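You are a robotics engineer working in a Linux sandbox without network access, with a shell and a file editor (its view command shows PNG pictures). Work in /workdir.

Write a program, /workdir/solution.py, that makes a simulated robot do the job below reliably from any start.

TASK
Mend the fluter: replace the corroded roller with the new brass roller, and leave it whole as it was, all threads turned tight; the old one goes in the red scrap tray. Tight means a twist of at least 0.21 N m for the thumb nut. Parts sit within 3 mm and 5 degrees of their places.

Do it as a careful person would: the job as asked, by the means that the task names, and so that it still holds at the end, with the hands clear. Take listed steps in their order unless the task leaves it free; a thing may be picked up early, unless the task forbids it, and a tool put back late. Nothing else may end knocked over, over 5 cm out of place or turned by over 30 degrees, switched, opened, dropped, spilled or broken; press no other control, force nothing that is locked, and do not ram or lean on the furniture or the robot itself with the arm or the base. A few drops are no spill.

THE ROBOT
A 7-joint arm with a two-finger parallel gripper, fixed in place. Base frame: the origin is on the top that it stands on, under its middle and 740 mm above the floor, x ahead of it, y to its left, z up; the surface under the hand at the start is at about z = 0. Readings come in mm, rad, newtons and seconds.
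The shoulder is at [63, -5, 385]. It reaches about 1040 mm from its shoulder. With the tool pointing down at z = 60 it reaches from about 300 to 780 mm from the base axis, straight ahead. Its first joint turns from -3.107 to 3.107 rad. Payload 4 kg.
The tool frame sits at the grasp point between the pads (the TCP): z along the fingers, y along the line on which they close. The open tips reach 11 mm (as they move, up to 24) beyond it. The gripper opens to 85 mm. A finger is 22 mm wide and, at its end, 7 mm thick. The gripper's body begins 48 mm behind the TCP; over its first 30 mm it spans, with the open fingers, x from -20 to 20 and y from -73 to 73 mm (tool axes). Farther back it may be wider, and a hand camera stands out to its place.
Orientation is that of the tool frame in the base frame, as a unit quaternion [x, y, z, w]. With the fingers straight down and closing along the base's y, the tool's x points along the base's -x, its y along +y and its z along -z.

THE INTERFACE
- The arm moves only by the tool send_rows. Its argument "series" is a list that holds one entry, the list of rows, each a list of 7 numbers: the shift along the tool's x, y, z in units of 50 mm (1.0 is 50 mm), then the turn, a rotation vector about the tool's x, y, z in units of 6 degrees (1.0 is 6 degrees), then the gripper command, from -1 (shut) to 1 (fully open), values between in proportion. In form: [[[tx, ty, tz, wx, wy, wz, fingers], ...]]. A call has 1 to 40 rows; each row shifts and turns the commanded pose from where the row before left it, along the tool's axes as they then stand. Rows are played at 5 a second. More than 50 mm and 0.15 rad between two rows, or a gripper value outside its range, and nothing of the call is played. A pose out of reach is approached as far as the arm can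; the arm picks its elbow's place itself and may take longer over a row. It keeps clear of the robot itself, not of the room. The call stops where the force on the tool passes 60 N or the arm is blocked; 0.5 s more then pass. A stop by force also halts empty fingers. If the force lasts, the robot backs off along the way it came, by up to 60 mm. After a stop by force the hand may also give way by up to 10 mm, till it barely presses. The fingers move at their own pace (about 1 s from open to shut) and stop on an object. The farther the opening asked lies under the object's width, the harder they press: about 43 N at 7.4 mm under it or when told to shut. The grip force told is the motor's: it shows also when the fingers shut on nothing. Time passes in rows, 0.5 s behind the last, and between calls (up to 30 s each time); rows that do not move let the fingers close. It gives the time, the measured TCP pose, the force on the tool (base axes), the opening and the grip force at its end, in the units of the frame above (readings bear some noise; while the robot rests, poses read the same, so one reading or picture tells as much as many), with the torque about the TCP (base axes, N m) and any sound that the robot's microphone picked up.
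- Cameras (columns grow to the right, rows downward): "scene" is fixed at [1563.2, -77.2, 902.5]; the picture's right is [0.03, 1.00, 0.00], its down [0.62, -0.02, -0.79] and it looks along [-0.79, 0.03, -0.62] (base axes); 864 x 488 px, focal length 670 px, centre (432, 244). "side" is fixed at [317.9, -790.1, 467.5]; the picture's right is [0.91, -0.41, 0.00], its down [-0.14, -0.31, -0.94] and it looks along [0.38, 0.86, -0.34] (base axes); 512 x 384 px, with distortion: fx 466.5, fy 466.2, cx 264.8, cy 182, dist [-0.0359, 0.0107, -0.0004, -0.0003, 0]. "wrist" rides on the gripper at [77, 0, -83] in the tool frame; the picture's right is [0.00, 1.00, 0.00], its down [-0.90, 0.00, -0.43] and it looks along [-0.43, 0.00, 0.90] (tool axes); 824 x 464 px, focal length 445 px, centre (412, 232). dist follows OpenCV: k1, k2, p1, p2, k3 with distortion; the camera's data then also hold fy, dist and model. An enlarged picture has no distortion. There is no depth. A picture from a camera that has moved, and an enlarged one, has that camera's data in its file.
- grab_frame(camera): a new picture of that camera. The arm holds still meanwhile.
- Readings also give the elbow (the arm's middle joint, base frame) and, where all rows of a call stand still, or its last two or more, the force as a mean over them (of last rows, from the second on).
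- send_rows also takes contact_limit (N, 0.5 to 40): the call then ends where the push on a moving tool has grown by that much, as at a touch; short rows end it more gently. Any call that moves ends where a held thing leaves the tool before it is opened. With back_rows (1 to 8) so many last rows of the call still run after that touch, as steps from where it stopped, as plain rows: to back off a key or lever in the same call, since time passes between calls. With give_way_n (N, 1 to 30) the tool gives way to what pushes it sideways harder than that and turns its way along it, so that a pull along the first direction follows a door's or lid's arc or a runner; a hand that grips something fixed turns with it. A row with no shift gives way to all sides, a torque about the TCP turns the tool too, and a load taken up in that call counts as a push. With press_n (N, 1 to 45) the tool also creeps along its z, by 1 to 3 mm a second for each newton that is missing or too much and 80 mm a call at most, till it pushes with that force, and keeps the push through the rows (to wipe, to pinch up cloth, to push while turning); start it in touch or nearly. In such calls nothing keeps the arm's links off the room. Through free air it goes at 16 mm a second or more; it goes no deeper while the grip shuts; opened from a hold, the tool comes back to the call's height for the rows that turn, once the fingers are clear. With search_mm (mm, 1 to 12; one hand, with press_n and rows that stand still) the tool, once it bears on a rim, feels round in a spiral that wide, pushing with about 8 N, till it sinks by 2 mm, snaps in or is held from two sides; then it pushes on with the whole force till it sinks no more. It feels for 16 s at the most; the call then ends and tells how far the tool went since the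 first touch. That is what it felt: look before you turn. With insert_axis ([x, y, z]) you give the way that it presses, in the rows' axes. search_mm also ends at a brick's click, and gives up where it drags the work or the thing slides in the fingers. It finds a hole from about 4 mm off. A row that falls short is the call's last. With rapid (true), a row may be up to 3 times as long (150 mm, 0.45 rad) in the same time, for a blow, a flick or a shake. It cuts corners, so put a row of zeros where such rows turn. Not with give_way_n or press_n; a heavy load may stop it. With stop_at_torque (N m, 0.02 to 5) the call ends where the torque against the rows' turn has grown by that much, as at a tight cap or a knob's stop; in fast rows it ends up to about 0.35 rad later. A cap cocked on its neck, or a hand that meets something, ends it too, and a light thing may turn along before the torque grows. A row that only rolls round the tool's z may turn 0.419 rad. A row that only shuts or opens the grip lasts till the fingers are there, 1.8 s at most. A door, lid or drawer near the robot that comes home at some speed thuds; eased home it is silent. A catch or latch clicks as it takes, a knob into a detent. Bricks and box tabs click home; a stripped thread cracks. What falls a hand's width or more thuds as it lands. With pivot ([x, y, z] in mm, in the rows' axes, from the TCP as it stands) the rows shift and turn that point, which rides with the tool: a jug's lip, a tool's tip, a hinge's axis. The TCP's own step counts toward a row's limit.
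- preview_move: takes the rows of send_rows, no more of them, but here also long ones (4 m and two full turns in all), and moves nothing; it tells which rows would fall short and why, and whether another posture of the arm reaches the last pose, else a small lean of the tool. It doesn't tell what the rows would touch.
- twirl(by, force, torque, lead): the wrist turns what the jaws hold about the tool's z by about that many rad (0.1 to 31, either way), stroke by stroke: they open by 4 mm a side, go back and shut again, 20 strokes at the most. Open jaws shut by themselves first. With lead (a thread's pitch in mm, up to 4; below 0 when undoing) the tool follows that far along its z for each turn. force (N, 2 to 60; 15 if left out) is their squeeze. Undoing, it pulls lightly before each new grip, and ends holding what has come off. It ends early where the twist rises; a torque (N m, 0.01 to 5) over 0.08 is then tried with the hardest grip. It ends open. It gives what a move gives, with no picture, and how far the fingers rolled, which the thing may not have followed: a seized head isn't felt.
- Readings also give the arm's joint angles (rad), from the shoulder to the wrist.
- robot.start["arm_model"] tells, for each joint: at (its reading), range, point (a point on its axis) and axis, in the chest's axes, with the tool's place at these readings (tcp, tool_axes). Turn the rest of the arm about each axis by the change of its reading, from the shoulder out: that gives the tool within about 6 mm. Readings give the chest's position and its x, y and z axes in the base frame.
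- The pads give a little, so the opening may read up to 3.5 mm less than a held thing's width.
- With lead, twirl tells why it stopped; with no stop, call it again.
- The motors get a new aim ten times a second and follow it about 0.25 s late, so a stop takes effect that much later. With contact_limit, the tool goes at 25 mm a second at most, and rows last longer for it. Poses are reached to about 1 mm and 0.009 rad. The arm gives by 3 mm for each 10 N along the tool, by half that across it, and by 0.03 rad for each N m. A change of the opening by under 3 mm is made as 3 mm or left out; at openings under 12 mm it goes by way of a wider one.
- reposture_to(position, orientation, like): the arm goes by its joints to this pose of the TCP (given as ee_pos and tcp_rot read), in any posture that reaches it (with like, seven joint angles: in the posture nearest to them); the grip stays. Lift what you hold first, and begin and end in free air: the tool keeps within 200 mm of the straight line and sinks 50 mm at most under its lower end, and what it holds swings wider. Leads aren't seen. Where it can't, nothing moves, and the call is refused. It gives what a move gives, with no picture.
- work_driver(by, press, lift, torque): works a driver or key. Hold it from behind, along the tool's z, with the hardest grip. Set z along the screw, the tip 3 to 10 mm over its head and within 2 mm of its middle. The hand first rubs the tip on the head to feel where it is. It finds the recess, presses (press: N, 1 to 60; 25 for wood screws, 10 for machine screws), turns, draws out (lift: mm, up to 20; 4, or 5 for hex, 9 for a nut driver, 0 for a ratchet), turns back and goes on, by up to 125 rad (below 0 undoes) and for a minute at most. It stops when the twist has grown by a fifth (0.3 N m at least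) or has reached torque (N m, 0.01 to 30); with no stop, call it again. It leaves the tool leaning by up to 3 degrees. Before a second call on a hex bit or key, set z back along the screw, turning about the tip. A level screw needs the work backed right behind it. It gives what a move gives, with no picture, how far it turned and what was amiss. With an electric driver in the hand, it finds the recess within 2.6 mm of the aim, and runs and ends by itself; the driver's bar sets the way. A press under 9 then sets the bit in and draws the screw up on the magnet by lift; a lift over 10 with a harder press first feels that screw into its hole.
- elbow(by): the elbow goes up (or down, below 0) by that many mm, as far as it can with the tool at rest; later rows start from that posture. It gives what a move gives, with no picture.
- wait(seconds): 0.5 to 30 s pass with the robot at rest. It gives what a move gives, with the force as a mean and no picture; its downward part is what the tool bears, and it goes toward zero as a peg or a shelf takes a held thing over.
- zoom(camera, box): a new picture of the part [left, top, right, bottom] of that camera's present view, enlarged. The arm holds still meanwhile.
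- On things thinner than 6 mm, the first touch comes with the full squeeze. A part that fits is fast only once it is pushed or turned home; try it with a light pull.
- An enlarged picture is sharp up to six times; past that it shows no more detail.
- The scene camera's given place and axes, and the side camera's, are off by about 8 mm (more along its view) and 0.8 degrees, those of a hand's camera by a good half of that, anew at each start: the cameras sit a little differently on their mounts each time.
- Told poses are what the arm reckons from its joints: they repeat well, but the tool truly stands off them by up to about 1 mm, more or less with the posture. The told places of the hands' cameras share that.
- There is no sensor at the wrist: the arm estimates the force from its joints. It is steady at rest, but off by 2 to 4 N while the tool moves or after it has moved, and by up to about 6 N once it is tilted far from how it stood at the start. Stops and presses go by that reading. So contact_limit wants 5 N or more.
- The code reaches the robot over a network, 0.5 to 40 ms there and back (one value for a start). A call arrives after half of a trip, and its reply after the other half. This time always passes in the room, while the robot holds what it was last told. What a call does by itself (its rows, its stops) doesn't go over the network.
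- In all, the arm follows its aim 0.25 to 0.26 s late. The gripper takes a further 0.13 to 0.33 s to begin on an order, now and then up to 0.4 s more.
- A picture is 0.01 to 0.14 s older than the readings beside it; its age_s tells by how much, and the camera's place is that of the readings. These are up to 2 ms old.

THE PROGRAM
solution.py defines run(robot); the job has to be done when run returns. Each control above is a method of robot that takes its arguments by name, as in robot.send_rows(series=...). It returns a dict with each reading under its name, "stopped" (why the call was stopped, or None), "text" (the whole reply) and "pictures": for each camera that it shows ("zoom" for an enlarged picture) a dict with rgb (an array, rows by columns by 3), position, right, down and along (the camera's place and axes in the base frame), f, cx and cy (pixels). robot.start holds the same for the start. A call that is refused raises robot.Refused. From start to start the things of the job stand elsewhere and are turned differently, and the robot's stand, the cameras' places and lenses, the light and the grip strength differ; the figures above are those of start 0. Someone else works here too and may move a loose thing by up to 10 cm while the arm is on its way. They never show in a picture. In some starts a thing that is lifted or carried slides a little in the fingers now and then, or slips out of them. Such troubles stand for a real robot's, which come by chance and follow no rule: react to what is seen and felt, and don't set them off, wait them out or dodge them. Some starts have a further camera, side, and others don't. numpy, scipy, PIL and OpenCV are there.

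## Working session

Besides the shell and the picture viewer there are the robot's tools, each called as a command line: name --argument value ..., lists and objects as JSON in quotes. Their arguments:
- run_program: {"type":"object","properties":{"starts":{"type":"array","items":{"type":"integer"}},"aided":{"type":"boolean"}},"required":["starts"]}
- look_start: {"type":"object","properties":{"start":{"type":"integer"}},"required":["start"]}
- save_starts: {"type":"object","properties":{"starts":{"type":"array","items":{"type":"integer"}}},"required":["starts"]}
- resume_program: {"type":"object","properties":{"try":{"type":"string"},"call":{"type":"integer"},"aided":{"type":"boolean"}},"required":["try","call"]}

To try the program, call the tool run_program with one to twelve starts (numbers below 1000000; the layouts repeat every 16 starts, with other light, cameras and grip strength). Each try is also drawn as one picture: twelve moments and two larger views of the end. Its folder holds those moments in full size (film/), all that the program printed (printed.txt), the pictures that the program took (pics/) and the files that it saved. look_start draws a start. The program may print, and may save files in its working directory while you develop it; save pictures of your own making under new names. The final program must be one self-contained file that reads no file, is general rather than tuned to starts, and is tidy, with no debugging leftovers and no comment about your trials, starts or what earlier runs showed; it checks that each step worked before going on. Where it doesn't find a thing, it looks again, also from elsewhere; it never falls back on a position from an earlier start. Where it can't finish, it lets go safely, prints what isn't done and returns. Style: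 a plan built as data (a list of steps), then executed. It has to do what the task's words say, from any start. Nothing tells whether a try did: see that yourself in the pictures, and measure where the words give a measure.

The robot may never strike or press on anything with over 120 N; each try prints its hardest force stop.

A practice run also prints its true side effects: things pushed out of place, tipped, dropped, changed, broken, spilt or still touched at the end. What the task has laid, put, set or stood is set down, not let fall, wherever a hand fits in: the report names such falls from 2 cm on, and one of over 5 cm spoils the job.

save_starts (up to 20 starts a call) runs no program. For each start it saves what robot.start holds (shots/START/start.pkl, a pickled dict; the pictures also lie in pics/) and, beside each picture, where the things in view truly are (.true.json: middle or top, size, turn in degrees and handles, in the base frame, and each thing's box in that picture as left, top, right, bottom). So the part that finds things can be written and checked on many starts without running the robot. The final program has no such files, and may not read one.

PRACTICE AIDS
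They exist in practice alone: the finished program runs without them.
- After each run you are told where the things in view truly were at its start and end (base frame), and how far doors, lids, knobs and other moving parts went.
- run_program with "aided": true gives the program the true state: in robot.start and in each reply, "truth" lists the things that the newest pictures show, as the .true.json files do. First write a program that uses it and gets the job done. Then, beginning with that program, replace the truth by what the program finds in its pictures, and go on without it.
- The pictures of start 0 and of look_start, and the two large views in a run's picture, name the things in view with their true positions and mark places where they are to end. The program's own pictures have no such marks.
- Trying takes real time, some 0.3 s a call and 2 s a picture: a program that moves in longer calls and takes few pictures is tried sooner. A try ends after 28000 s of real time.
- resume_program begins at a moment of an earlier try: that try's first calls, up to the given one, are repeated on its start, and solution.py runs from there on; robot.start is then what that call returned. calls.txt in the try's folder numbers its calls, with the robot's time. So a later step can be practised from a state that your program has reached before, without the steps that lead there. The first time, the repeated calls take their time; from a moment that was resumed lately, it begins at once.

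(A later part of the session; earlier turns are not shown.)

run_program --starts '[2,3,4,5,6,7,8,9,10,11,12,13]' --aided true

```text
start 2: the program ran to its end; ended at 768 s after 350 calls; force stops 0; side effects: none; picture: runs/014_start2/film.png
truly, at the start (base frame, mm): new brass roller middle [476.0, 545.0, 33.0], turned 90.0 degrees; top roller middle [469.0, 329.0, 72.0], turned 90.0 degrees; green yoke middle [470.0, 320.0, 88.0], turned 90.0 degrees; thumb nut middle [453.0, 265.0, 106.0], turned 90.0 degrees; thumb nut middle [487.0, 375.0, 106.0], turned 90.0 degrees; corroded roller middle [470.0, 320.0, 46.0], turned 90.0 degrees; red scrap tray top [575.0, 545.0, 13.0], turned 90.0 degrees; fluter frame middle [470.0, 320.0, 60.0], turned 90.0 degrees; fluter work board middle [485.0, 320.0, 20.0], turned 90.0 degrees; fluter leaflet middle [212.0, 329.0, 133.0], turned 91.0 degrees
truly, at the end (base frame, mm): new brass roller middle [471.0, 320.0, 46.0], turned 90.0 degrees; top roller middle [471.0, 330.0, 72.0], turned 90.0 degrees; green yoke middle [471.0, 320.0, 88.0], turned 90.0 degrees; thumb nut middle [453.0, 265.0, 106.0], turned 44.0 degrees; thumb nut middle [488.0, 375.0, 106.0], turned 58.0 degrees; corroded roller middle [569.0, 545.0, 26.0], turned 90.0 degrees; red scrap tray top [575.0, 545.0, 13.0], turned 90.0 degrees; fluter frame middle [470.0, 320.0, 60.0], turned 90.0 degrees; fluter work board middle [485.0, 320.0, 20.0], turned 90.0 degrees; red scrap tray middle [575.0, 545.0, 22.0], turned 90.0 degrees; fluter leaflet middle [212.0, 329.0, 133.0], turned 91.0 degrees
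 440.7     grip 29.5 44.1 [46.6, 102.9, 35.0, -35.9, -0.1]
 253  447.8   held knob-side nut firm 0.95 [-0.4, 0.2, 11.9, -0.0] ERR [0.5, -0.2, -0.2] yaw -35.9 tilt 0
 255  454.7     feel True [55.4, -17.3, 132.0, -48.0, 0.1] goal z 129.0 [-0.4, -0.9, -0.2]
 255  454.7   lower knob-side nut knob-side stud True | F [0.3, -0.6, 0.0, -0.1] ERR [0.4, -0.9, 0.0] yaw -0.1 
 260  459.0   inspect knob-side nut 0.97 [55.3, -17.4, 121.1, -0.1, -0.0] ERR [0.4, 0.2, 0.1] yaw 10.9 tilt 0 | F [0.6, -0.4, 0.1, -0.1] ERR [0.7, -0.7, 0.1] yaw -0.1 
 260  459.0 STEP 12 tighten knob-side nut knob-side stud
 262  462.5     feel False [54.4, -17.4, 132.4, -48.0, 0.1] goal z 133.1 [-0.9, 0.2, -1.0]
 282  523.7    STOP stopped in row 10: the torque grew by the amount asked; the commanded pose is now the measured one [-0.2, -1.1, -0.7]
 284  530.8    twirl fingers rolled: 14.329 | strokes: 7 | stopped: the twist at the wrist rose to the torque asked for [487.3, 375.2, 124.1]
 290  609.8   inspect knob-side nut 0.97 [55.4, -17.6, 113.0, -0.1, -0.0] ERR [0.4, 0.0, 0.0] yaw 31.9 tilt 0 | F [0.7, -0.6, 0.1, -0.1] ERR [0.8, 0.1, 0.1] yaw -0.1 t
 290  609.8 STEP 13 move far nut far stud
 294  613.4   inspect far nut 0.97 [-45.4, 105.1, 23.0, -0.0, -0.0] ERR [-0.2, -0.3, 0.0] yaw 14.0 tilt 0 | F [0.2, -0.8, 0.1, 0.0] ERR [0.3, -0.2, 0.1] yaw 0.0 t
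 296  616.7     feel False [-45.2, 105.3, 35.2, -48.0, -0.0] goal z 35.0 [0.3, 0.0, -0.8]
 297  618.2     grip 30.0 43.9 [-45.3, 105.4, 35.0, -48.0, -0.0]
 302  624.0   held far nut firm 0.98 [-0.2, 0.2, 12.0, -0.0] ERR [-0.4, 0.1, -0.3] yaw -33.7 tilt 0
 304  629.8     feel True [-54.8, 17.0, 132.3, -60.3, 0.0] goal z 129.0 [-0.5, 0.0, -0.3]
 304  629.8   lower far nut far stud True | F [0.2, -0.5, 0.1, -0.1] ERR [0.3, 0.1, 0.1] yaw -0.1 t
 309  634.7   inspect far nut 0.92 [-54.6, 16.4, 121.1, -0.1, -0.0] ERR [0.5, -0.9, 0.1] yaw 25.9 tilt 0 | F [0.2, -0.5, 0.1, -0.1] ERR [0.3, -0.9, 0.1] yaw -0.1 
 309  634.7 STEP 14 tighten far nut far stud
 311  638.1     feel False [-55.4, 16.8, 132.2, -60.3, -0.1] goal z 133.1 [0.0, 0.5, -0.5]
 342  728.4    twirl fingers rolled: 2.897 | strokes: 3 | stopped: the twist at the wrist rose to the torque asked for [452.6, 265.7, 123.5]
 348  763.3   inspect far nut 0.91 [-54.6, 16.7, 113.0, -0.2, -0.0] ERR [0.5, -0.6, 0.0] yaw 45.8 tilt 0 | F [0.4, -0.3, 0.1, -0.2] ERR [0.5, -0.7, 0.1] yaw -0.2 
 348  763.3 STEP 15 withdraw
The fluter is mended, and the corroded roller lies in the scrap tray.
 350  767.5 END

start 3: the program ran to its end; ended at 729 s after 364 calls; force stops 0; side effects: none; picture: runs/014_start3/film.png
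truly, at the start (base frame, mm): new brass roller middle [375.0, 156.0, 33.0], turned 135.0 degrees; top roller middle [523.0, -1.0, 72.0], turned 135.0 degrees; green yoke middle [530.0, -7.0, 88.0], turned 135.0 degrees; thumb nut middle [557.0, -58.0, 106.0], turned 135.0 degrees; thumb nut middle [503.0, 44.0, 106.0], turned 135.0 degrees; corroded roller middle [530.0, -7.0, 46.0], turned 135.0 degrees; red scrap tray top [487.0, 200.0, 13.0], turned 131.0 degrees; fluter frame middle [530.0, -7.0, 60.0], turned 135.0 degrees; fluter work board middle [541.0, 4.0, 20.0], turned 135.0 degrees; fluter leaflet middle [360.0, -240.0, 133.0], turned 142.0 degrees; red scrap tray middle [487.0, 200.0, 22.0], turned 131.0 degrees
truly, at the end (base frame, mm): new brass roller middle [531.0, -6.0, 46.0], turned 135.0 degrees; top roller middle [524.0, 1.0, 72.0], turned 135.0 degrees; green yoke middle [531.0, -6.0, 88.0], turned 135.0 degrees; thumb nut middle [558.0, -57.0, 106.0], turned 97.0 degrees; thumb nut middle [504.0, 45.0, 106.0], turned 94.0 degrees; corroded roller middle [489.0, 202.0, 26.0], turned 132.0 degrees; red scrap tray top [487.0, 201.0, 13.0], turned 131.0 degrees; fluter frame middle [531.0, -6.0, 60.0], turned 135.0 degrees; fluter work board middle [541.0, 4.0, 20.0], turned 135.0 degrees; red scrap tray middle [487.0, 201.0, 22.0], turned 131.0 degrees; fluter leaflet middle [360.0, -240.0, 133.0], turned 142.0 degrees
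43.8, 0.1]
 254  440.9   held knob-side nut firm 0.86 [0.1, -0.2, 12.0, -0.0] ERR [-0.8, -0.9, 0.4] yaw 70.7 tilt 1
 256  446.9     feel True [54.4, -17.2, 133.0, -132.1, 0.1] goal z 129.1 [1.9, -1.5, 0.4]
 256  446.9   lower knob-side nut knob-side stud True | F [-0.1, -0.3, 0.0, -0.1] ERR [-0.5, -1.2, 0.0] yaw -0.2
 261  451.2   inspect knob-side nut 0.95 [55.2, -17.4, 121.1, -0.2, 0.0] ERR [0.4, -0.8, 0.1] yaw 24.7 tilt 0 | F [-0.2, -0.3, 0.0, -0.2] ERR [-0.5, -1.2, 0.0] yaw -0.3
 261  451.2 STEP 12 tighten knob-side nut knob-side stud
 263  454.7     feel False [55.7, -17.3, 132.7, -132.2, -0.0] goal z 133.1 [2.9, -2.3, 1.0]
 294  535.9    twirl fingers rolled: 2.897 | strokes: 3 | stopped: the twist at the wrist rose to the torque asked for [503.7, 44.7, 124.2]
 300  569.7   inspect knob-side nut 0.96 [55.5, -17.2, 113.0, -0.2, 0.0] ERR [0.6, -0.6, 0.0] yaw 41.7 tilt 0 | F [-0.2, -0.3, 0.1, -0.2] ERR [-0.5, 0.2, 0.1] yaw -0.3 
 300  569.7 STEP 13 move far nut far stud
 304  573.3   inspect far nut 0.91 [-43.3, 105.5, 23.0, -0.0, -0.0] ERR [-0.3, -0.7, 0.0] yaw 20.9 tilt 0 | F [-0.4, -0.8, 0.1, -0.3] ERR [-0.7, -0.3, 0.1] yaw -0.4
 306  576.6     feel False [-42.9, 105.8, 34.7, -144.0, 0.0] goal z 35.0 [0.3, -1.9, 0.4]
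 307  578.3     grip 30.1 38.0 [-43.1, 105.8, 34.9, -144.0, 0.0]
 312  584.0   held far nut firm 0.93 [0.0, -0.2, 12.0, -0.0] ERR [-0.2, -0.5, -0.0] yaw 55.8 tilt 0
 314  589.4     feel True [-55.6, 16.1, 136.3, -143.9, 0.1] goal z 129.1 [0.7, -0.6, -1.2]
 316  591.8     feel True [-56.0, 15.2, 136.8, -144.0, 0.0] goal z 129.1 [-0.6, -2.5, -0.5]
 318  594.9     feel True [-54.9, 16.9, 131.8, -144.0, 0.0] goal z 129.1 [2.1, -3.6, 1.0]
 318  594.9   lower far nut far stud True | F [-0.2, -1.2, 0.1, -0.0] ERR [-0.5, -0.7, 0.1] yaw -0.2
 323  599.0   inspect far nut 0.91 [-54.9, 16.2, 121.0, -0.0, 0.0] ERR [-0.8, -0.8, 0.0] yaw 19.9 tilt 0 | F [-0.1, -0.9, 0.1, -0.0] ERR [-0.4, -0.4, 0.1] yaw -0.1
 323  599.0 STEP 14 tighten far nut far stud
 325  602.6     feel False [-54.7, 16.1, 133.0, -143.9, 0.0] goal z 133.0 [1.2, -5.0, 0.1]
 356  690.3    twirl fingers rolled: 3.072 | strokes: 3 | stopped: the twist at the wrist rose to the torque asked for [557.8, -57.2, 124.3]
 362  725.1   inspect far nut 0.93 [-55.0, 15.9, 113.0, 0.0, 0.0] ERR [-0.2, -0.5, 0.0] yaw 37.9 tilt 0 | F [-0.1, -1.3, 0.1, 0.0] ERR [-0.4, -0.8, 0.1] yaw -0.1
 362  725.1 STEP 15 withdraw
The fluter is mended, and the corroded roller lies in the scrap tray.
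 364  729.1 END

start 4: the program ran to its end; ended at 724 s after 360 calls; force stops 0; side effects: none; picture: runs/014_start4/film.png
truly, at the start (base frame, mm): new brass roller middle [476.0, 545.0, 33.0], turned 90.0 degrees; top roller middle [469.0, 329.0, 72.0], turned 90.0 degrees; green yoke middle [470.0, 320.0, 88.0], turned 90.0 degrees; thumb nut middle [453.0, 265.0, 106.0], turned 90.0 degrees; thumb nut middle [487.0, 375.0, 106.0], turned 90.0 degrees; corroded roller middle [470.0, 320.0, 46.0], turned 90.0 degrees; red scrap tray top [583.0, 410.0, 13.0], turned 89.0 degrees; fluter leaflet middle [197.0, 302.0, 133.0], turned 94.0 degrees; fluter frame middle [470.0, 320.0, 60.0], turned 90.0 degrees; fluter work board middle [485.0, 320.0, 20.0], turned 90.0 degrees; red scrap tray middle [583.0, 410.0, 22.0], turned 89.0 degrees
truly, at the end (base frame, mm): new brass roller middle [471.0, 321.0, 46.0], turned 90.0 degrees; top roller middle [471.0, 330.0, 72.0], turned 90.0 degrees; green yoke middle [471.0, 320.0, 88.0], turned 89.0 degrees; thumb nut middle [453.0, 266.0, 106.0], turned 46.0 degrees; thumb nut middle [487.0, 375.0, 106.0], turned 57.0 degrees; corroded roller middle [584.0, 408.0, 26.0], turned 89.0 degrees; red scrap tray top [583.0, 410.0, 13.0], turned 89.0 degrees; fluter frame middle [470.0, 320.0, 60.0], turned 90.0 degrees; red scrap tray middle [583.0, 410.0, 22.0], turned 89.0 degrees; fluter work board middle [485.0, 320.0, 20.0], turned 90.0 degrees; fluter leaflet middle [197.0, 302.0, 133.0], turned 94.0 degrees
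[0.1, -0.6, 0.0, -0.0] ERR [0.6, -0.4, 0.0] yaw 0.0 t
 248  430.8     feel False [46.3, 103.8, 34.6, -36.3, -0.1] goal z 35.0 [0.4, 0.0, 2.6]
 249  432.3     grip 29.6 38.2 [46.3, 103.8, 34.7, -36.3, -0.1]
 254  439.8   held knob-side nut firm 0.99 [-0.2, 0.3, 12.0, -0.0] ERR [-0.1, -0.2, -0.5] yaw -34.8 tilt 0
 256  445.6     feel True [55.1, -17.4, 132.3, -48.0, -0.1] goal z 129.0 [0.2, 0.6, 3.7]
 256  445.6   lower knob-side nut knob-side stud True | F [0.0, -0.6, 0.0, -0.1] ERR [0.5, -0.3, 0.0] yaw -0.0 
 261  449.4   inspect knob-side nut 0.96 [55.3, -17.7, 121.0, -0.1, -0.0] ERR [0.8, -0.4, 0.0] yaw 12.0 tilt 0 | F [0.3, -0.4, 0.0, -0.1] ERR [0.8, -0.2, 0.0] yaw -0.0 
 261  449.4 STEP 12 tighten knob-side nut knob-side stud
 263  452.7     feel False [56.1, -17.6, 132.4, -48.0, -0.1] goal z 133.0 [1.1, 0.5, 3.1]
 294  541.5    twirl fingers rolled: 2.897 | strokes: 3 | stopped: the twist at the wrist rose to the torque asked for [487.4, 374.9, 124.0]
 300  576.0   inspect knob-side nut 0.96 [55.4, -17.8, 113.0, -0.0, -0.0] ERR [0.9, -0.5, 0.0] yaw 33.0 tilt 0 | F [0.6, -0.7, 0.0, -0.0] ERR [1.1, -0.5, 0.0] yaw 0.0 t
 300  576.0 STEP 13 move far nut far stud
 304  579.5   inspect far nut 0.95 [-44.6, 103.7, 23.0, 0.0, -0.0] ERR [-0.2, -0.1, 0.0] yaw 14.0 tilt 0 | F [0.0, -0.9, 0.0, 0.1] ERR [0.5, -0.6, 0.0] yaw 0.1 t
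 306  582.9     feel False [-44.7, 103.3, 34.9, -48.1, -0.1] goal z 35.0 [0.6, 2.2, 3.8]
 307  584.2     grip 30.0 37.6 [-44.7, 103.2, 34.9, -47.6, -0.1]
 312  590.1   held far nut firm 0.93 [-0.3, 0.2, 12.0, 0.0] ERR [0.1, 0.3, -0.3] yaw -33.7 tilt 1
 314  596.2     feel True [-54.6, 16.8, 131.9, -59.8, 0.0] goal z 129.0 [0.1, 1.5, 2.1]
 314  596.2   lower far nut far stud True | F [0.2, -0.5, 0.0, -0.0] ERR [0.6, -0.2, 0.0] yaw 0.0 t
 319  600.4   inspect far nut 0.92 [-54.4, 16.7, 121.1, -0.0, -0.0] ERR [1.0, -0.1, 0.1] yaw 25.0 tilt 0 | F [0.2, -0.5, 0.0, -0.0] ERR [0.6, -0.2, 0.0] yaw 0.0 t
 319  600.4 STEP 14 tighten far nut far stud
 321  603.6     feel False [-54.2, 17.1, 132.6, -59.8, 0.0] goal z 133.1 [0.5, 1.1, 3.0]
 352  685.0    twirl fingers rolled: 2.897 | strokes: 3 | stopped: the twist at the wrist rose to the torque asked for [452.5, 265.7, 124.0]
 358  720.5   inspect far nut 0.88 [-54.4, 16.8, 113.0, -0.0, -0.0] ERR [0.0, -0.0, 0.0] yaw 44.0 tilt 0 | F [0.2, -0.5, 0.0, -0.0] ERR [0.6, -0.2, 0.0] yaw 0.0 t
 358  720.5 STEP 15 withdraw
The fluter is mended, and the corroded roller lies in the scrap tray.
 360  723.9 END

start 5: the program ran to its end; ended at 730 s after 364 calls; force stops 0; side effects: none; picture: runs/014_start5/film.png
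truly, at the start (base frame, mm): new brass roller middle [476.0, 545.0, 33.0], turned 90.0 degrees; top roller middle [469.0, 329.0, 72.0], turned 90.0 degrees; green yoke middle [470.0, 320.0, 88.0], turned 90.0 degrees; thumb nut middle [453.0, 265.0, 106.0], turned 90.0 degrees; thumb nut middle [487.0, 375.0, 106.0], turned 90.0 degrees; corroded roller middle [470.0, 320.0, 46.0], turned 90.0 degrees; red scrap tray top [575.0, 545.0, 13.0], turned 90.0 degrees; fluter leaflet middle [197.0, 321.0, 133.0], turned 88.0 degrees; fluter frame middle [470.0, 320.0, 60.0], turned 90.0 degrees; fluter work board middle [485.0, 320.0, 20.0], turned 90.0 degrees; red scrap tray middle [575.0, 545.0, 22.0], turned 90.0 degrees
truly, at the end (base frame, mm): new brass roller middle [470.0, 319.0, 46.0], turned 90.0 degrees; top roller middle [470.0, 330.0, 72.0], turned 90.0 degrees; green yoke middle [469.0, 319.0, 88.0], turned 90.0 degrees; thumb nut middle [453.0, 265.0, 106.0], turned 52.0 degrees; thumb nut middle [487.0, 375.0, 106.0], turned 60.0 degrees; corroded roller middle [578.0, 544.0, 26.0], turned 90.0 degrees; red scrap tray top [575.0, 545.0, 13.0], turned 90.0 degrees; fluter frame middle [470.0, 320.0, 60.0], turned 90.0 degrees; fluter work board middle [485.0, 320.0, 20.0], turned 90.0 degrees; red scrap tray middle [575.0, 545.0, 22.0], turned 90.0 degrees; fluter leaflet middle [197.0, 321.0, 133.0], turned 88.0 degrees
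43.6, 106.2, 34.9, -35.7, 0.1]
 254  442.8   held knob-side nut firm 0.96 [-0.0, 0.0, 12.0, -0.0] ERR [-1.1, 1.2, -0.3] yaw -34.8 tilt 0
 256  448.1     feel True [54.5, -16.4, 135.3, -47.8, 0.1] goal z 129.0 [-0.7, 0.7, 1.7]
 258  450.4     feel True [55.2, -17.0, 136.7, -47.8, 0.1] goal z 129.0 [-1.1, -0.2, 1.5]
 260  453.6     feel True [54.0, -15.7, 132.4, -47.8, 0.3] goal z 129.0 [-0.6, 0.7, 2.8]
 260  453.6   lower knob-side nut knob-side stud True | F [-0.3, 0.4, 0.0, 0.1] ERR [-0.7, 0.2, 0.0] yaw 0.0 t
 265  458.2   inspect knob-side nut 0.96 [54.7, -16.6, 121.0, 0.1, -0.0] ERR [-0.7, 0.2, 0.0] yaw 13.1 tilt 0 | F [-0.2, 0.3, 0.0, 0.1] ERR [-0.6, 0.1, 0.0] yaw 0.1 t
 265  458.2 STEP 12 tighten knob-side nut knob-side stud
 267  463.1     feel False [54.5, -16.4, 132.7, -47.8, -0.3] goal z 133.0 [1.1, 1.2, 0.4]
 298  548.3    twirl fingers rolled: 2.897 | strokes: 3 | stopped: the twist at the wrist rose to the torque asked for [486.1, 375.2, 124.5]
 304  582.3   inspect knob-side nut 0.95 [54.6, -16.5, 113.0, 0.1, -0.0] ERR [-0.7, 0.3, 0.0] yaw 30.1 tilt 0 | F [-0.2, 0.4, 0.0, 0.1] ERR [-0.6, 0.2, 0.0] yaw 0.1 t
 304  582.3 STEP 13 move far nut far stud
 308  587.2   inspect far nut 0.98 [-45.6, 105.9, 23.0, -0.0, -0.0] ERR [-0.9, 0.8, 0.0] yaw 14.0 tilt 0 | F [-0.4, 0.1, 0.0, 0.2] ERR [-0.8, -0.0, 0.0] yaw 0.1 
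 310  590.6     feel False [-44.9, 105.4, 34.8, -48.1, 0.0] goal z 35.0 [0.4, 1.4, 1.4]
 311  592.9     grip 30.0 35.7 [-45.0, 106.1, 35.6, -48.1, 0.1]
 316  598.6   held far nut firm 0.95 [-0.7, 0.0, 11.9, -0.0] ERR [-0.6, 0.9, 0.6] yaw -34.7 tilt 0
 318  604.0     feel True [-55.0, 17.6, 133.3, -59.7, -0.4] goal z 128.9 [0.6, 0.3, 0.2]
 318  604.0   lower far nut far stud True | F [-0.1, 0.8, 0.0, -0.1] ERR [-0.5, 0.6, 0.0] yaw -0.1 
 323  608.1   inspect far nut 0.93 [-55.2, 17.8, 121.1, -0.2, -0.0] ERR [-0.6, 0.6, 0.1] yaw 19.8 tilt 0 | F [-0.3, 0.9, 0.0, -0.2] ERR [-0.6, 0.7, 0.0] yaw -0.2 
 323  608.1 STEP 14 tighten far nut far stud
 325  611.7     feel False [-55.6, 18.0, 133.3, -60.3, -0.4] goal z 133.1 [-0.3, 0.9, 2.0]
 356  692.5    twirl fingers rolled: 2.897 | strokes: 3 | stopped: the twist at the wrist rose to the torque asked for [452.8, 264.3, 124.2]
 362  726.3   inspect far nut 0.89 [-55.2, 17.9, 113.0, -0.2, -0.0] ERR [-0.6, 0.8, 0.0] yaw 37.8 tilt 0 | F [-0.2, 0.9, 0.0, -0.2] ERR [-0.6, 0.7, 0.0] yaw -0.2 
 362  726.3 STEP 15 withdraw
The fluter is mended, and the corroded roller lies in the scrap tray.
 364  729.9 END

start 6: the program ran to its end; ended at 730 s after 360 calls; force stops 0; side effects: none; picture: runs/014_start6/film.png
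truly, at the start (base frame, mm): new brass roller middle [476.0, 545.0, 33.0], turned 90.0 degrees; top roller middle [469.0, 329.0, 72.0], turned 90.0 degrees; green yoke middle [470.0, 320.0, 88.0], turned 90.0 degrees; thumb nut middle [453.0, 265.0, 106.0], turned 90.0 degrees; thumb nut middle [487.0, 375.0, 106.0], turned 90.0 degrees; corroded roller middle [470.0, 320.0, 46.0], turned 90.0 degrees; red scrap tray top [575.0, 545.0, 13.0], turned 90.0 degrees; fluter leaflet middle [189.0, 339.0, 133.0], turned 96.0 degrees; fluter frame middle [470.0, 320.0, 60.0], turned 90.0 degrees
truly, at the end (base frame, mm): new brass roller middle [470.0, 321.0, 46.0], turned 90.0 degrees; top roller middle [470.0, 330.0, 72.0], turned 90.0 degrees; green yoke middle [470.0, 319.0, 88.0], turned 90.0 degrees; thumb nut middle [453.0, 265.0, 106.0], turned 59.0 degrees; thumb nut middle [487.0, 375.0, 106.0], turned 57.0 degrees; corroded roller middle [570.0, 542.0, 26.0], turned 90.0 degrees; red scrap tray top [575.0, 545.0, 13.0], turned 90.0 degrees; fluter frame middle [470.0, 320.0, 60.0], turned 90.0 degrees; fluter work board middle [485.0, 320.0, 20.0], turned 90.0 degrees; red scrap tray middle [575.0, 545.0, 22.0], turned 90.0 degrees; fluter leaflet middle [189.0, 339.0, 133.0], turned 96.0 degrees
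 F [-0.8, 0.2, 0.0, 0.0] ERR [-0.8, 0.2, 0.0] yaw -0.0 
 248  434.7     feel False [44.1, 106.1, 34.8, -35.7, -0.2] goal z 35.0 [1.2, 0.5, 2.6]
 249  436.2     grip 30.0 33.9 [44.1, 106.3, 35.3, -35.7, -0.2]
 254  442.1   held knob-side nut firm 0.97 [0.3, -0.2, 12.1, 0.0] ERR [-0.5, 0.5, 0.1] yaw -33.8 tilt 0
 256  448.0     feel True [54.1, -15.8, 132.8, -47.8, -0.4] goal z 129.1 [1.5, 2.1, 1.7]
 256  448.0   lower knob-side nut knob-side stud True | F [-0.7, 0.5, 0.0, 0.0] ERR [-0.6, 0.5, 0.0] yaw -0.0 
 261  452.6   inspect knob-side nut 0.95 [54.7, -16.6, 121.1, -0.0, -0.0] ERR [-0.3, 0.4, 0.1] yaw 12.9 tilt 0 | F [-0.5, 0.6, 0.0, -0.0] ERR [-0.5, 0.6, 0.0] yaw -0.1 
 261  452.6 STEP 12 tighten knob-side nut knob-side stud
 263  455.8     feel False [53.9, -16.0, 132.6, -47.8, -0.4] goal z 133.1 [0.7, 1.2, 1.3]
 294  541.1    twirl fingers rolled: 2.897 | strokes: 3 | stopped: the twist at the wrist rose to the torque asked for [487.4, 374.4, 124.1]
 300  575.5   inspect knob-side nut 0.92 [54.6, -16.4, 113.0, -0.1, -0.0] ERR [-0.3, 0.6, 0.0] yaw 32.9 tilt 0 | F [-0.1, 0.6, 0.0, -0.1] ERR [-0.0, 0.6, 0.0] yaw -0.1 
 300  575.5 STEP 13 move far nut far stud
 304  580.5   inspect far nut 0.94 [-45.5, 105.6, 23.0, -0.0, -0.0] ERR [-0.4, 0.7, 0.0] yaw 3.0 tilt 0 | F [-0.5, 0.0, 0.0, 0.1] ERR [-0.4, 0.0, 0.0] yaw 0.1 t
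 306  583.7     feel False [-46.0, 106.2, 34.6, -48.3, -0.0] goal z 35.0 [0.8, 2.1, 3.4]
 307  585.2     grip 28.8 34.2 [-45.7, 105.9, 34.6, -48.3, -0.0]
 312  591.6   held far nut firm 0.95 [-0.7, -0.1, 11.9, -0.0] ERR [-0.3, 1.7, -0.2] yaw -45.9 tilt 0
 314  597.8     feel True [-55.2, 17.7, 132.1, -59.8, 0.0] goal z 128.9 [1.4, -0.6, 3.2]
 314  597.8   lower far nut far stud True | F [-0.3, 0.3, 0.0, -0.0] ERR [-0.3, 0.3, 0.0] yaw -0.0 
 319  602.9   inspect far nut 0.83 [-55.0, 17.1, 121.0, -0.0, -0.0] ERR [-0.0, 0.2, 0.0] yaw 14.0 tilt 0 | F [-0.3, 0.3, 0.0, -0.0] ERR [-0.3, 0.3, 0.0] yaw -0.0 
 319  602.9 STEP 14 tighten far nut far stud
 321  606.5     feel False [-55.0, 17.0, 132.0, -59.8, 0.1] goal z 133.0 [-0.6, 0.1, 1.9]
 352  691.7    twirl fingers rolled: 2.88 | strokes: 3 | stopped: the twist at the wrist rose to the torque asked for [452.3, 265.5, 125.3]
 358  726.4   inspect far nut 0.86 [-54.9, 17.7, 113.0, -0.0, -0.0] ERR [0.2, 0.7, 0.0] yaw 31.0 tilt 0 | F [-0.3, 0.3, 0.0, -0.0] ERR [-0.3, 0.3, 0.0] yaw -0.0 
 358  726.4 STEP 15 withdraw
The fluter is mended, and the corroded roller lies in the scrap tray.
 360  729.8 END

start 7: the program ran to its end; ended at 723 s after 361 calls; force stops 0; side effects: none; picture: runs/014_start7/film.png
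truly, at the start (base frame, mm): new brass roller middle [722.0, 49.0, 33.0], turned 45.0 degrees; top roller middle [565.0, -99.0, 72.0], turned 45.0 degrees; green yoke middle [559.0, -106.0, 88.0], turned 45.0 degrees; thumb nut middle [508.0, -133.0, 106.0], turned 45.0 degrees; thumb nut middle [610.0, -79.0, 106.0], turned 45.0 degrees; corroded roller middle [558.0, -106.0, 46.0], turned 45.0 degrees; red scrap tray top [792.0, -21.0, 13.0], turned 45.0 degrees; fluter leaflet middle [359.0, 70.0, 133.0], turned 43.0 degrees; fluter frame middle [559.0, -106.0, 60.0], turned 45.0 degrees; fluter work board middle [569.0, -117.0, 20.0], turned 45.0 degrees
truly, at the end (base frame, mm): new brass roller middle [559.0, -106.0, 46.0], turned 45.0 degrees; top roller middle [566.0, -99.0, 72.0], turned 45.0 degrees; green yoke middle [559.0, -106.0, 88.0], turned 45.0 degrees; thumb nut middle [507.0, -132.0, 106.0], turned 14.0 degrees; thumb nut middle [609.0, -79.0, 106.0], turned 13.0 degrees; corroded roller middle [782.0, -29.0, 26.0], turned 46.0 degrees; red scrap tray top [792.0, -21.0, 13.0], turned 45.0 degrees; fluter frame middle [558.0, -106.0, 60.0], turned 45.0 degrees; fluter work board middle [569.0, -117.0, 20.0], turned 45.0 degrees; red scrap tray middle [792.0, -21.0, 22.0], turned 45.0 degrees; fluter leaflet middle [359.0, 70.0, 133.0], turned 43.0 degrees
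 tilt 0 | F [-0.2, -0.1, 0.0, -0.1] ERR [-0.5, 0.7, 0.0] yaw 0.0 t
 249  431.6     feel False [45.8, 105.7, 34.6, -48.1, 0.0] goal z 35.0 [0.1, 1.0, 1.1]
 250  433.1     grip 29.6 39.3 [45.8, 105.6, 34.8, -48.1, 0.1]
 255  438.9   held knob-side nut firm 0.92 [-0.4, -0.2, 11.9, -0.0] ERR [-0.6, 1.0, 0.1] yaw -34.0 tilt 0
 257  444.7     feel True [54.6, -16.9, 132.1, -48.1, 0.0] goal z 129.0 [-0.9, -0.4, 1.8]
 257  444.7   lower knob-side nut knob-side stud True | F [0.0, 0.2, 0.0, 0.0] ERR [-0.2, 1.1, 0.0] yaw 0.1 t
 262  449.3   inspect knob-side nut 0.98 [54.9, -16.8, 121.1, 0.1, -0.0] ERR [0.3, 0.4, 0.1] yaw 13.2 tilt 0 | F [0.1, 0.0, 0.0, 0.1] ERR [-0.1, 0.9, 0.0] yaw 0.2 t
 262  449.3 STEP 12 tighten knob-side nut knob-side stud
 264  452.7     feel False [54.8, -17.0, 132.9, -48.1, 0.1] goal z 133.1 [-0.3, 0.4, 0.0]
 295  537.0    twirl fingers rolled: 3.072 | strokes: 3 | stopped: the twist at the wrist rose to the torque asked for [609.3, -78.6, 124.0]
 301  570.6   inspect knob-side nut 0.97 [54.9, -16.4, 113.0, 0.1, -0.0] ERR [0.3, 0.8, 0.0] yaw 32.2 tilt 0 | F [0.3, 0.4, 0.0, 0.1] ERR [0.8, 0.5, 0.0] yaw 0.2 ti
 301  570.6 STEP 13 move far nut far stud
 305  574.7   inspect far nut 0.96 [-45.2, 106.1, 23.0, -0.0, -0.0] ERR [-0.4, 0.7, 0.0] yaw 13.1 tilt 0 | F [0.1, 0.1, 0.0, 0.0] ERR [0.6, 0.2, 0.0] yaw 0.2 ti
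 307  578.1     feel False [-45.0, 105.5, 34.6, -59.9, -0.1] goal z 35.0 [-2.1, 0.4, 1.2]
 308  579.6     grip 29.3 38.9 [-44.9, 105.8, 35.3, -59.9, -0.1]
 313  586.2   held far nut firm 0.95 [-0.4, -0.2, 11.9, 0.0] ERR [0.1, 0.9, 0.5] yaw -46.8 tilt 0
 315  592.9     feel True [-54.8, 17.3, 132.7, -59.9, -0.2] goal z 129.0 [-1.1, 0.3, 0.9]
 315  592.9   lower far nut far stud True | F [0.1, 0.4, 0.0, -0.1] ERR [0.6, 0.6, 0.0] yaw 0.0 ti
 320  596.8   inspect far nut 0.93 [-54.8, 17.4, 121.1, -0.1, -0.0] ERR [0.1, 1.2, 0.1] yaw 13.0 tilt 0 | F [0.0, 0.5, 0.0, -0.1] ERR [0.5, 0.6, 0.0] yaw 0.0 ti
 320  596.8 STEP 14 tighten far nut far stud
 322  600.0     feel False [-55.1, 18.2, 133.1, -60.3, 0.1] goal z 133.1 [-0.3, 0.4, 0.0]
 353  683.9    twirl fingers rolled: 3.316 | strokes: 3 | stopped: the twist at the wrist rose to the torque asked for [507.1, -132.2, 124.2]
 359  719.2   inspect far nut 0.91 [-54.8, 18.2, 113.0, -0.2, -0.0] ERR [0.1, 0.5, 0.0] yaw 30.9 tilt 0 | F [0.0, 0.9, 0.0, -0.2] ERR [0.5, 1.1, 0.0] yaw -0.1 t
 359  719.2 STEP 15 withdraw
The fluter is mended, and the corroded roller lies in the scrap tray.
 361  722.6 END

start 8: the program ran to its end; ended at 773 s after 343 calls; force stops 0; side effects: none; picture: runs/014_start8/film.png
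truly, at the start (base frame, mm): new brass roller middle [722.0, 49.0, 33.0], turned 45.0 degrees; top roller middle [565.0, -99.0, 72.0], turned 45.0 degrees; green yoke middle [559.0, -106.0, 88.0], turned 45.0 degrees; thumb nut middle [508.0, -133.0, 106.0], turned 45.0 degrees; thumb nut middle [610.0, -79.0, 106.0], turned 45.0 degrees; corroded roller middle [558.0, -106.0, 46.0], turned 45.0 degrees; red scrap tray top [792.0, -21.0, 13.0], turned 45.0 degrees; fluter frame middle [559.0, -106.0, 60.0], turned 45.0 degrees; fluter work board middle [569.0, -117.0, 20.0], turned 45.0 degrees; fluter leaflet middle [353.0, 113.0, 133.0], turned 48.0 degrees
truly, at the end (base frame, mm): new brass roller middle [559.0, -105.0, 46.0], turned 45.0 degrees; top roller middle [566.0, -99.0, 72.0], turned 45.0 degrees; green yoke middle [559.0, -106.0, 88.0], turned 45.0 degrees; thumb nut middle [508.0, -132.0, 106.0], turned 22.0 degrees; thumb nut middle [610.0, -79.0, 106.0], turned 15.0 degrees; corroded roller middle [780.0, -27.0, 26.0], turned 44.0 degrees; red scrap tray top [792.0, -21.0, 13.0], turned 45.0 degrees; fluter frame middle [559.0, -105.0, 60.0], turned 45.0 degrees; fluter work board middle [570.0, -116.0, 20.0], turned 45.0 degrees; red scrap tray middle [792.0, -21.0, 22.0], turned 45.0 degrees
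16.7, 132.3, -48.0, -0.2] goal z 129.1 [-2.6, -0.3, 5.7]
 255  444.9   lower knob-side nut knob-side stud True | F [0.1, 0.2, 0.0, 0.0] ERR [0.3, 0.6, 0.0] yaw -0.3 t
 260  449.5   inspect knob-side nut 0.95 [55.6, -16.8, 121.1, 0.0, -0.0] ERR [0.5, 0.2, 0.1] yaw 11.7 tilt 0 | F [0.5, 0.3, 0.0, 0.0] ERR [0.6, 0.6, 0.0] yaw -0.3 t
 260  449.5 STEP 12 tighten knob-side nut knob-side stud
 262  452.8     feel False [55.6, -17.1, 132.5, -48.1, -0.2] goal z 133.1 [0.6, -1.3, 0.3]
 291  533.4    STOP stopped in row 4: the torque grew by the amount asked; the commanded pose is now the measured one [0.0, -2.1, 1.2]
 293  537.1    twirl fingers rolled: 6.737 | strokes: 4 | stopped: the twist at the wrist rose to the torque asked for [610.1, -79.0, 124.1]
 299  576.2   inspect knob-side nut 0.95 [55.7, -16.9, 113.0, 0.0, -0.0] ERR [0.6, 0.1, 0.0] yaw 29.7 tilt 0 | F [0.8, 0.0, 0.0, 0.0] ERR [1.0, 0.4, 0.0] yaw -0.3 t
 299  576.2 STEP 13 move far nut far stud
 303  579.6   inspect far nut 0.95 [-45.1, 105.4, 23.0, -0.0, -0.0] ERR [0.2, -0.8, 0.0] yaw -2.3 tilt 0 | F [1.0, -0.3, 0.0, 0.1] ERR [1.2, -0.0, 0.0] yaw -0.2 
 305  583.4     feel False [-45.7, 105.5, 34.4, -48.0, 0.0] goal z 35.0 [-0.3, -1.5, 1.7]
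 306  585.0     grip 29.6 38.4 [-45.9, 105.4, 35.5, -48.0, -0.1]
 311  592.3   held far nut firm 0.99 [0.4, -0.3, 12.1, -0.0] ERR [0.2, -0.2, 0.6] yaw -49.1 tilt 0
 313  597.8     feel True [-54.8, 16.8, 132.9, -59.7, -0.4] goal z 129.1 [-0.3, -1.2, 0.7]
 313  597.8   lower far nut far stud True | F [0.6, -0.4, 0.0, 0.1] ERR [0.8, -0.0, 0.0] yaw -0.2 
 318  602.3   inspect far nut 0.91 [-54.3, 16.8, 121.1, 0.1, -0.0] ERR [0.4, -0.3, 0.1] yaw 10.8 tilt 0 | F [0.6, -0.4, 0.0, 0.1] ERR [0.8, -0.0, 0.0] yaw -0.2 
 318  602.3 STEP 14 tighten far nut far stud
 320  605.6     feel False [-53.8, 16.5, 133.2, -59.7, -0.1] goal z 133.1 [0.2, -0.9, 2.0]
 331  634.3    STOP stopped in row 9: the torque grew by the amount asked; the commanded pose is now the measured one [-0.4, -1.1, 0.3]
 334  640.8    twirl fingers rolled: 14.992 | strokes: 6 [508.6, -132.3, 128.1]
 335  704.8    twirl fingers rolled: 9.477 | strokes: 5 | stopped: the twist at the wrist rose to the torque asked for [507.3, -132.3, 127.3]
 341  769.5   inspect far nut 0.88 [-54.5, 16.5, 113.0, 0.1, -0.0] ERR [0.1, -0.5, 0.0] yaw 22.8 tilt 0 | F [0.6, -0.4, 0.0, 0.1] ERR [0.1, -0.7, 0.0] yaw -0.2 
 341  769.5 STEP 15 withdraw
The fluter is mended, and the corroded roller lies in the scrap tray.
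 343  773.0 END

start 9: the program ran to its end; ended at 751 s after 356 calls; force stops 0; side effects: none; picture: runs/014_start9/film.png
truly, at the start (base frame, mm): new brass roller middle [375.0, 227.0, 33.0], turned 135.0 degrees; top roller middle [523.0, 70.0, 72.0], turned 135.0 degrees; green yoke middle [530.0, 64.0, 88.0], turned 135.0 degrees; thumb nut middle [557.0, 13.0, 106.0], turned 135.0 degrees; thumb nut middle [503.0, 115.0, 106.0], turned 135.0 degrees; corroded roller middle [530.0, 63.0, 46.0], turned 135.0 degrees; red scrap tray top [432.0, 305.0, 13.0], turned -54.0 degrees; fluter frame middle [530.0, 64.0, 60.0], turned 135.0 degrees; fluter work board middle [541.0, 74.0, 20.0], turned 135.0 degrees; fluter leaflet middle [353.0, -177.0, 133.0], turned 129.0 degrees; red scrap tray middle [432.0, 305.0, 22.0], turned -54.0 degrees
truly, at the end (base frame, mm): new brass roller middle [532.0, 62.0, 46.0], turned 135.0 degrees; top roller middle [525.0, 71.0, 72.0], turned 135.0 degrees; green yoke middle [531.0, 65.0, 88.0], turned 135.0 degrees; thumb nut middle [558.0, 13.0, 106.0], turned 111.0 degrees; thumb nut middle [504.0, 115.0, 106.0], turned 135.0 degrees; corroded roller middle [433.0, 307.0, 26.0], turned 126.0 degrees; red scrap tray top [432.0, 305.0, 13.0], turned -54.0 degrees; fluter frame middle [531.0, 64.0, 60.0], turned 135.0 degrees; fluter work board middle [541.0, 75.0, 20.0], turned 135.0 degrees; red scrap tray middle [432.0, 305.0, 22.0], turned -54.0 degrees
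1]
 250  437.6     grip 29.0 34.1 [43.2, 102.0, 34.9, -131.9, 0.0]
 255  443.5   held knob-side nut firm 0.87 [-0.1, -0.2, 12.0, 0.0] ERR [0.3, 0.4, 0.1] yaw 70.1 tilt 0
 257  449.2     feel True [54.6, -17.3, 132.2, -120.0, -0.1] goal z 129.0 [1.2, 2.1, 0.4]
 257  449.2   lower knob-side nut knob-side stud True | F [-0.1, -0.6, 0.0, -0.0] ERR [0.2, -0.4, 0.0] yaw 0.1 t
 262  454.6   inspect knob-side nut 0.95 [54.9, -17.8, 121.0, -0.1, 0.0] ERR [0.1, -0.5, 0.0] yaw 12.0 tilt 0 | F [-0.3, -0.8, 0.0, -0.1] ERR [0.0, -0.6, 0.0] yaw -0.0 
 262  454.6 STEP 12 tighten knob-side nut knob-side stud
 264  458.6     feel False [54.6, -18.9, 133.1, -119.9, 0.1] goal z 133.0 [1.0, 1.2, -0.6]
 288  526.0    STOP stopped in row 7: the torque grew by the amount asked; the commanded pose is now the measured one [-0.6, -0.2, 0.4]
 290  530.8    twirl fingers rolled: 10.507 | strokes: 6 | stopped: the twist at the wrist rose to the torque asked for [504.5, 114.7, 125.2]
 296  593.0   inspect knob-side nut 0.95 [55.1, -17.5, 113.0, -0.2, 0.0] ERR [0.3, -0.3, 0.0] yaw -0.1 tilt 0 | F [-0.2, -0.8, 0.0, -0.2] ERR [0.1, -0.6, 0.0] yaw -0.1 
 296  593.0 STEP 13 move far nut far stud
 300  596.6   inspect far nut 0.94 [-46.4, 102.9, 23.0, 0.0, -0.0] ERR [-0.3, -0.9, -0.0] yaw 20.1 tilt 0 | F [0.1, -1.2, 0.0, -0.2] ERR [0.5, -1.0, 0.0] yaw -0.1 
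 302  599.9     feel False [-46.1, 102.8, 34.8, -144.1, 0.0] goal z 35.0 [-0.2, 1.6, 1.8]
 303  601.5     grip 29.7 33.7 [-46.2, 102.8, 35.0, -144.1, 0.0]
 308  607.6   held far nut firm 0.93 [-0.3, -0.2, 11.9, 0.0] ERR [0.4, 0.2, -0.0] yaw 54.9 tilt 0
 310  613.6     feel True [-55.4, 16.7, 132.3, -132.2, 0.1] goal z 129.0 [0.2, 2.2, 2.2]
 310  613.6   lower far nut far stud True | F [0.2, -0.8, 0.0, -0.1] ERR [0.5, -0.6, 0.0] yaw -0.0 
 315  618.1   inspect far nut 0.92 [-55.0, 16.3, 121.0, -0.1, 0.0] ERR [0.4, -0.6, 0.0] yaw 7.0 tilt 0 | F [0.3, -0.7, 0.0, -0.1] ERR [0.6, -0.5, 0.0] yaw 0.0 t
 315  618.1 STEP 14 tighten far nut far stud
 317  621.4     feel False [-55.3, 16.2, 132.1, -132.2, 0.1] goal z 133.0 [-0.1, 1.3, 0.6]
 348  711.5    twirl fingers rolled: 3.054 | strokes: 3 | stopped: the twist at the wrist rose to the torque asked for [557.7, 13.1, 123.8]
 354  746.3   inspect far nut 0.94 [-55.2, 16.4, 113.0, -0.0, 0.0] ERR [0.2, -0.5, -0.0] yaw 24.1 tilt 0 | F [0.1, -0.9, 0.0, -0.0] ERR [0.5, -0.7, 0.0] yaw 0.1 t
 354  746.3 STEP 15 withdraw
The fluter is mended, and the corroded roller lies in the scrap tray.
 356  751.0 END

start 10: the program ran to its end; ended at 577 s after 344 calls; force stops 0; side effects: none; picture: runs/014_start10/film.png
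truly, at the start (base frame, mm): new brass roller middle [446.0, 156.0, 33.0], turned 135.0 degrees; top roller middle [594.0, -1.0, 72.0], turned 135.0 degrees; green yoke middle [601.0, -7.0, 88.0], turned 135.0 degrees; thumb nut middle [628.0, -58.0, 106.0], turned 135.0 degrees; thumb nut middle [574.0, 44.0, 106.0], turned 135.0 degrees; corroded roller middle [601.0, -7.0, 46.0], turned 135.0 degrees; red scrap tray top [522.0, 210.0, 13.0], turned 121.0 degrees; fluter leaflet middle [479.0, -261.0, 133.0], turned 137.0 degrees; fluter frame middle [601.0, -7.0, 60.0], turned 135.0 degrees; fluter work board middle [612.0, 4.0, 20.0], turned 135.0 degrees; red scrap tray middle [522.0, 210.0, 22.0], turned 121.0 degrees
truly, at the end (base frame, mm): new brass roller middle [446.0, 156.0, 33.0], turned 135.0 degrees; top roller middle [694.0, -234.0, 33.0], turned 135.0 degrees; green yoke middle [771.0, -170.0, 23.0], turned 135.0 degrees; thumb nut middle [557.0, -112.0, 16.0], turned -35.0 degrees; thumb nut middle [495.0, -49.0, 16.0], turned 110.0 degrees; corroded roller middle [374.0, 86.0, 33.0], turned 135.0 degrees; red scrap tray top [522.0, 210.0, 13.0], turned 121.0 degrees; red scrap tray middle [522.0, 210.0, 22.0], turned 121.0 degrees; fluter frame middle [601.0, -7.0, 60.0], turned 135.0 degrees; fluter work board middle [612.0, 4.0, 20.0], turned 135.0 degrees; fluter leaflet middle [479.0, -261.0, 133.0], turned 137.0 degrees
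2.5, 179.6, 12.6] goal z 42.6 [0.4, -0.2, -1.4]
 286  494.1   lower corroded roller right cradle True | F [0.3, -0.6, 0.0, 0.5] ERR [0.6, -1.0, 0.0] yaw 0.4 t
 294  503.0   inspect corroded roller 0.49 [216.7, 95.5, 33.0, -1.5, 0.0] ERR [-24.7, 0.0, -5.0] yaw -1.6 tilt 31 | F [0.3, -0.6, 0.0, 0.5] ERR [0.6, -1.0, 0.0] yaw 0.4 t
 298  509.1   spot corroded roller 0.83 [240.3, 93.6, 22.0, 0.6, -0.0] ERR [-1.1, -2.0, -16.0] yaw 0.5 tilt 31
 302  515.5   inspect corroded roller 0.61 [244.6, 96.7, 22.0, 2.8, -0.0] ERR [3.3, 1.2, -16.0] yaw 2.7 tilt 31 | F [0.3, -0.6, 0.0, 0.5] ERR [0.6, -1.0, 0.0] yaw 0.4 t
 306  523.7   spot corroded roller 0.86 [233.9, 94.8, 22.0, 0.3, 0.0] ERR [-7.5, -0.8, -16.0] yaw 0.2 tilt 31
 310  532.1   inspect corroded roller 0.60 [244.8, 94.1, 22.0, -1.1, 0.0] ERR [3.4, -1.4, -16.0] yaw -1.2 tilt 31 | F [0.3, -0.6, 0.0, 0.5] ERR [0.6, -1.0, 0.0] yaw 0.4 t
 313  535.1   spot corroded roller 0.75 [244.3, 94.8, 22.0, -0.1, -0.0] ERR [2.9, -0.8, -16.0] yaw -0.2 tilt 31
 317  539.5   inspect corroded roller 0.63 [244.1, 94.0, 22.0, -1.1, 0.0] ERR [2.7, -1.5, -16.0] yaw -1.2 tilt 31 | F [0.3, -0.6, 0.0, 0.5] ERR [0.6, -1.0, 0.0] yaw 0.4 t
 320  541.1   inspect corroded roller 0.61 [244.5, 94.0, 22.0, -1.6, 0.0] ERR [3.1, -1.5, -16.0] yaw -1.7 tilt 31 | F [0.3, -0.6, 0.0, 0.5] ERR [0.6, -1.0, 0.0] yaw 0.4 t
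 322  544.7     feel False [243.8, 93.8, 35.2, 178.2, 0.1] goal z 35.0 [-0.4, -0.3, 0.1]
 323  546.2     grip 25.6 33.1 [243.6, 94.3, 36.6, 178.2, -0.0]
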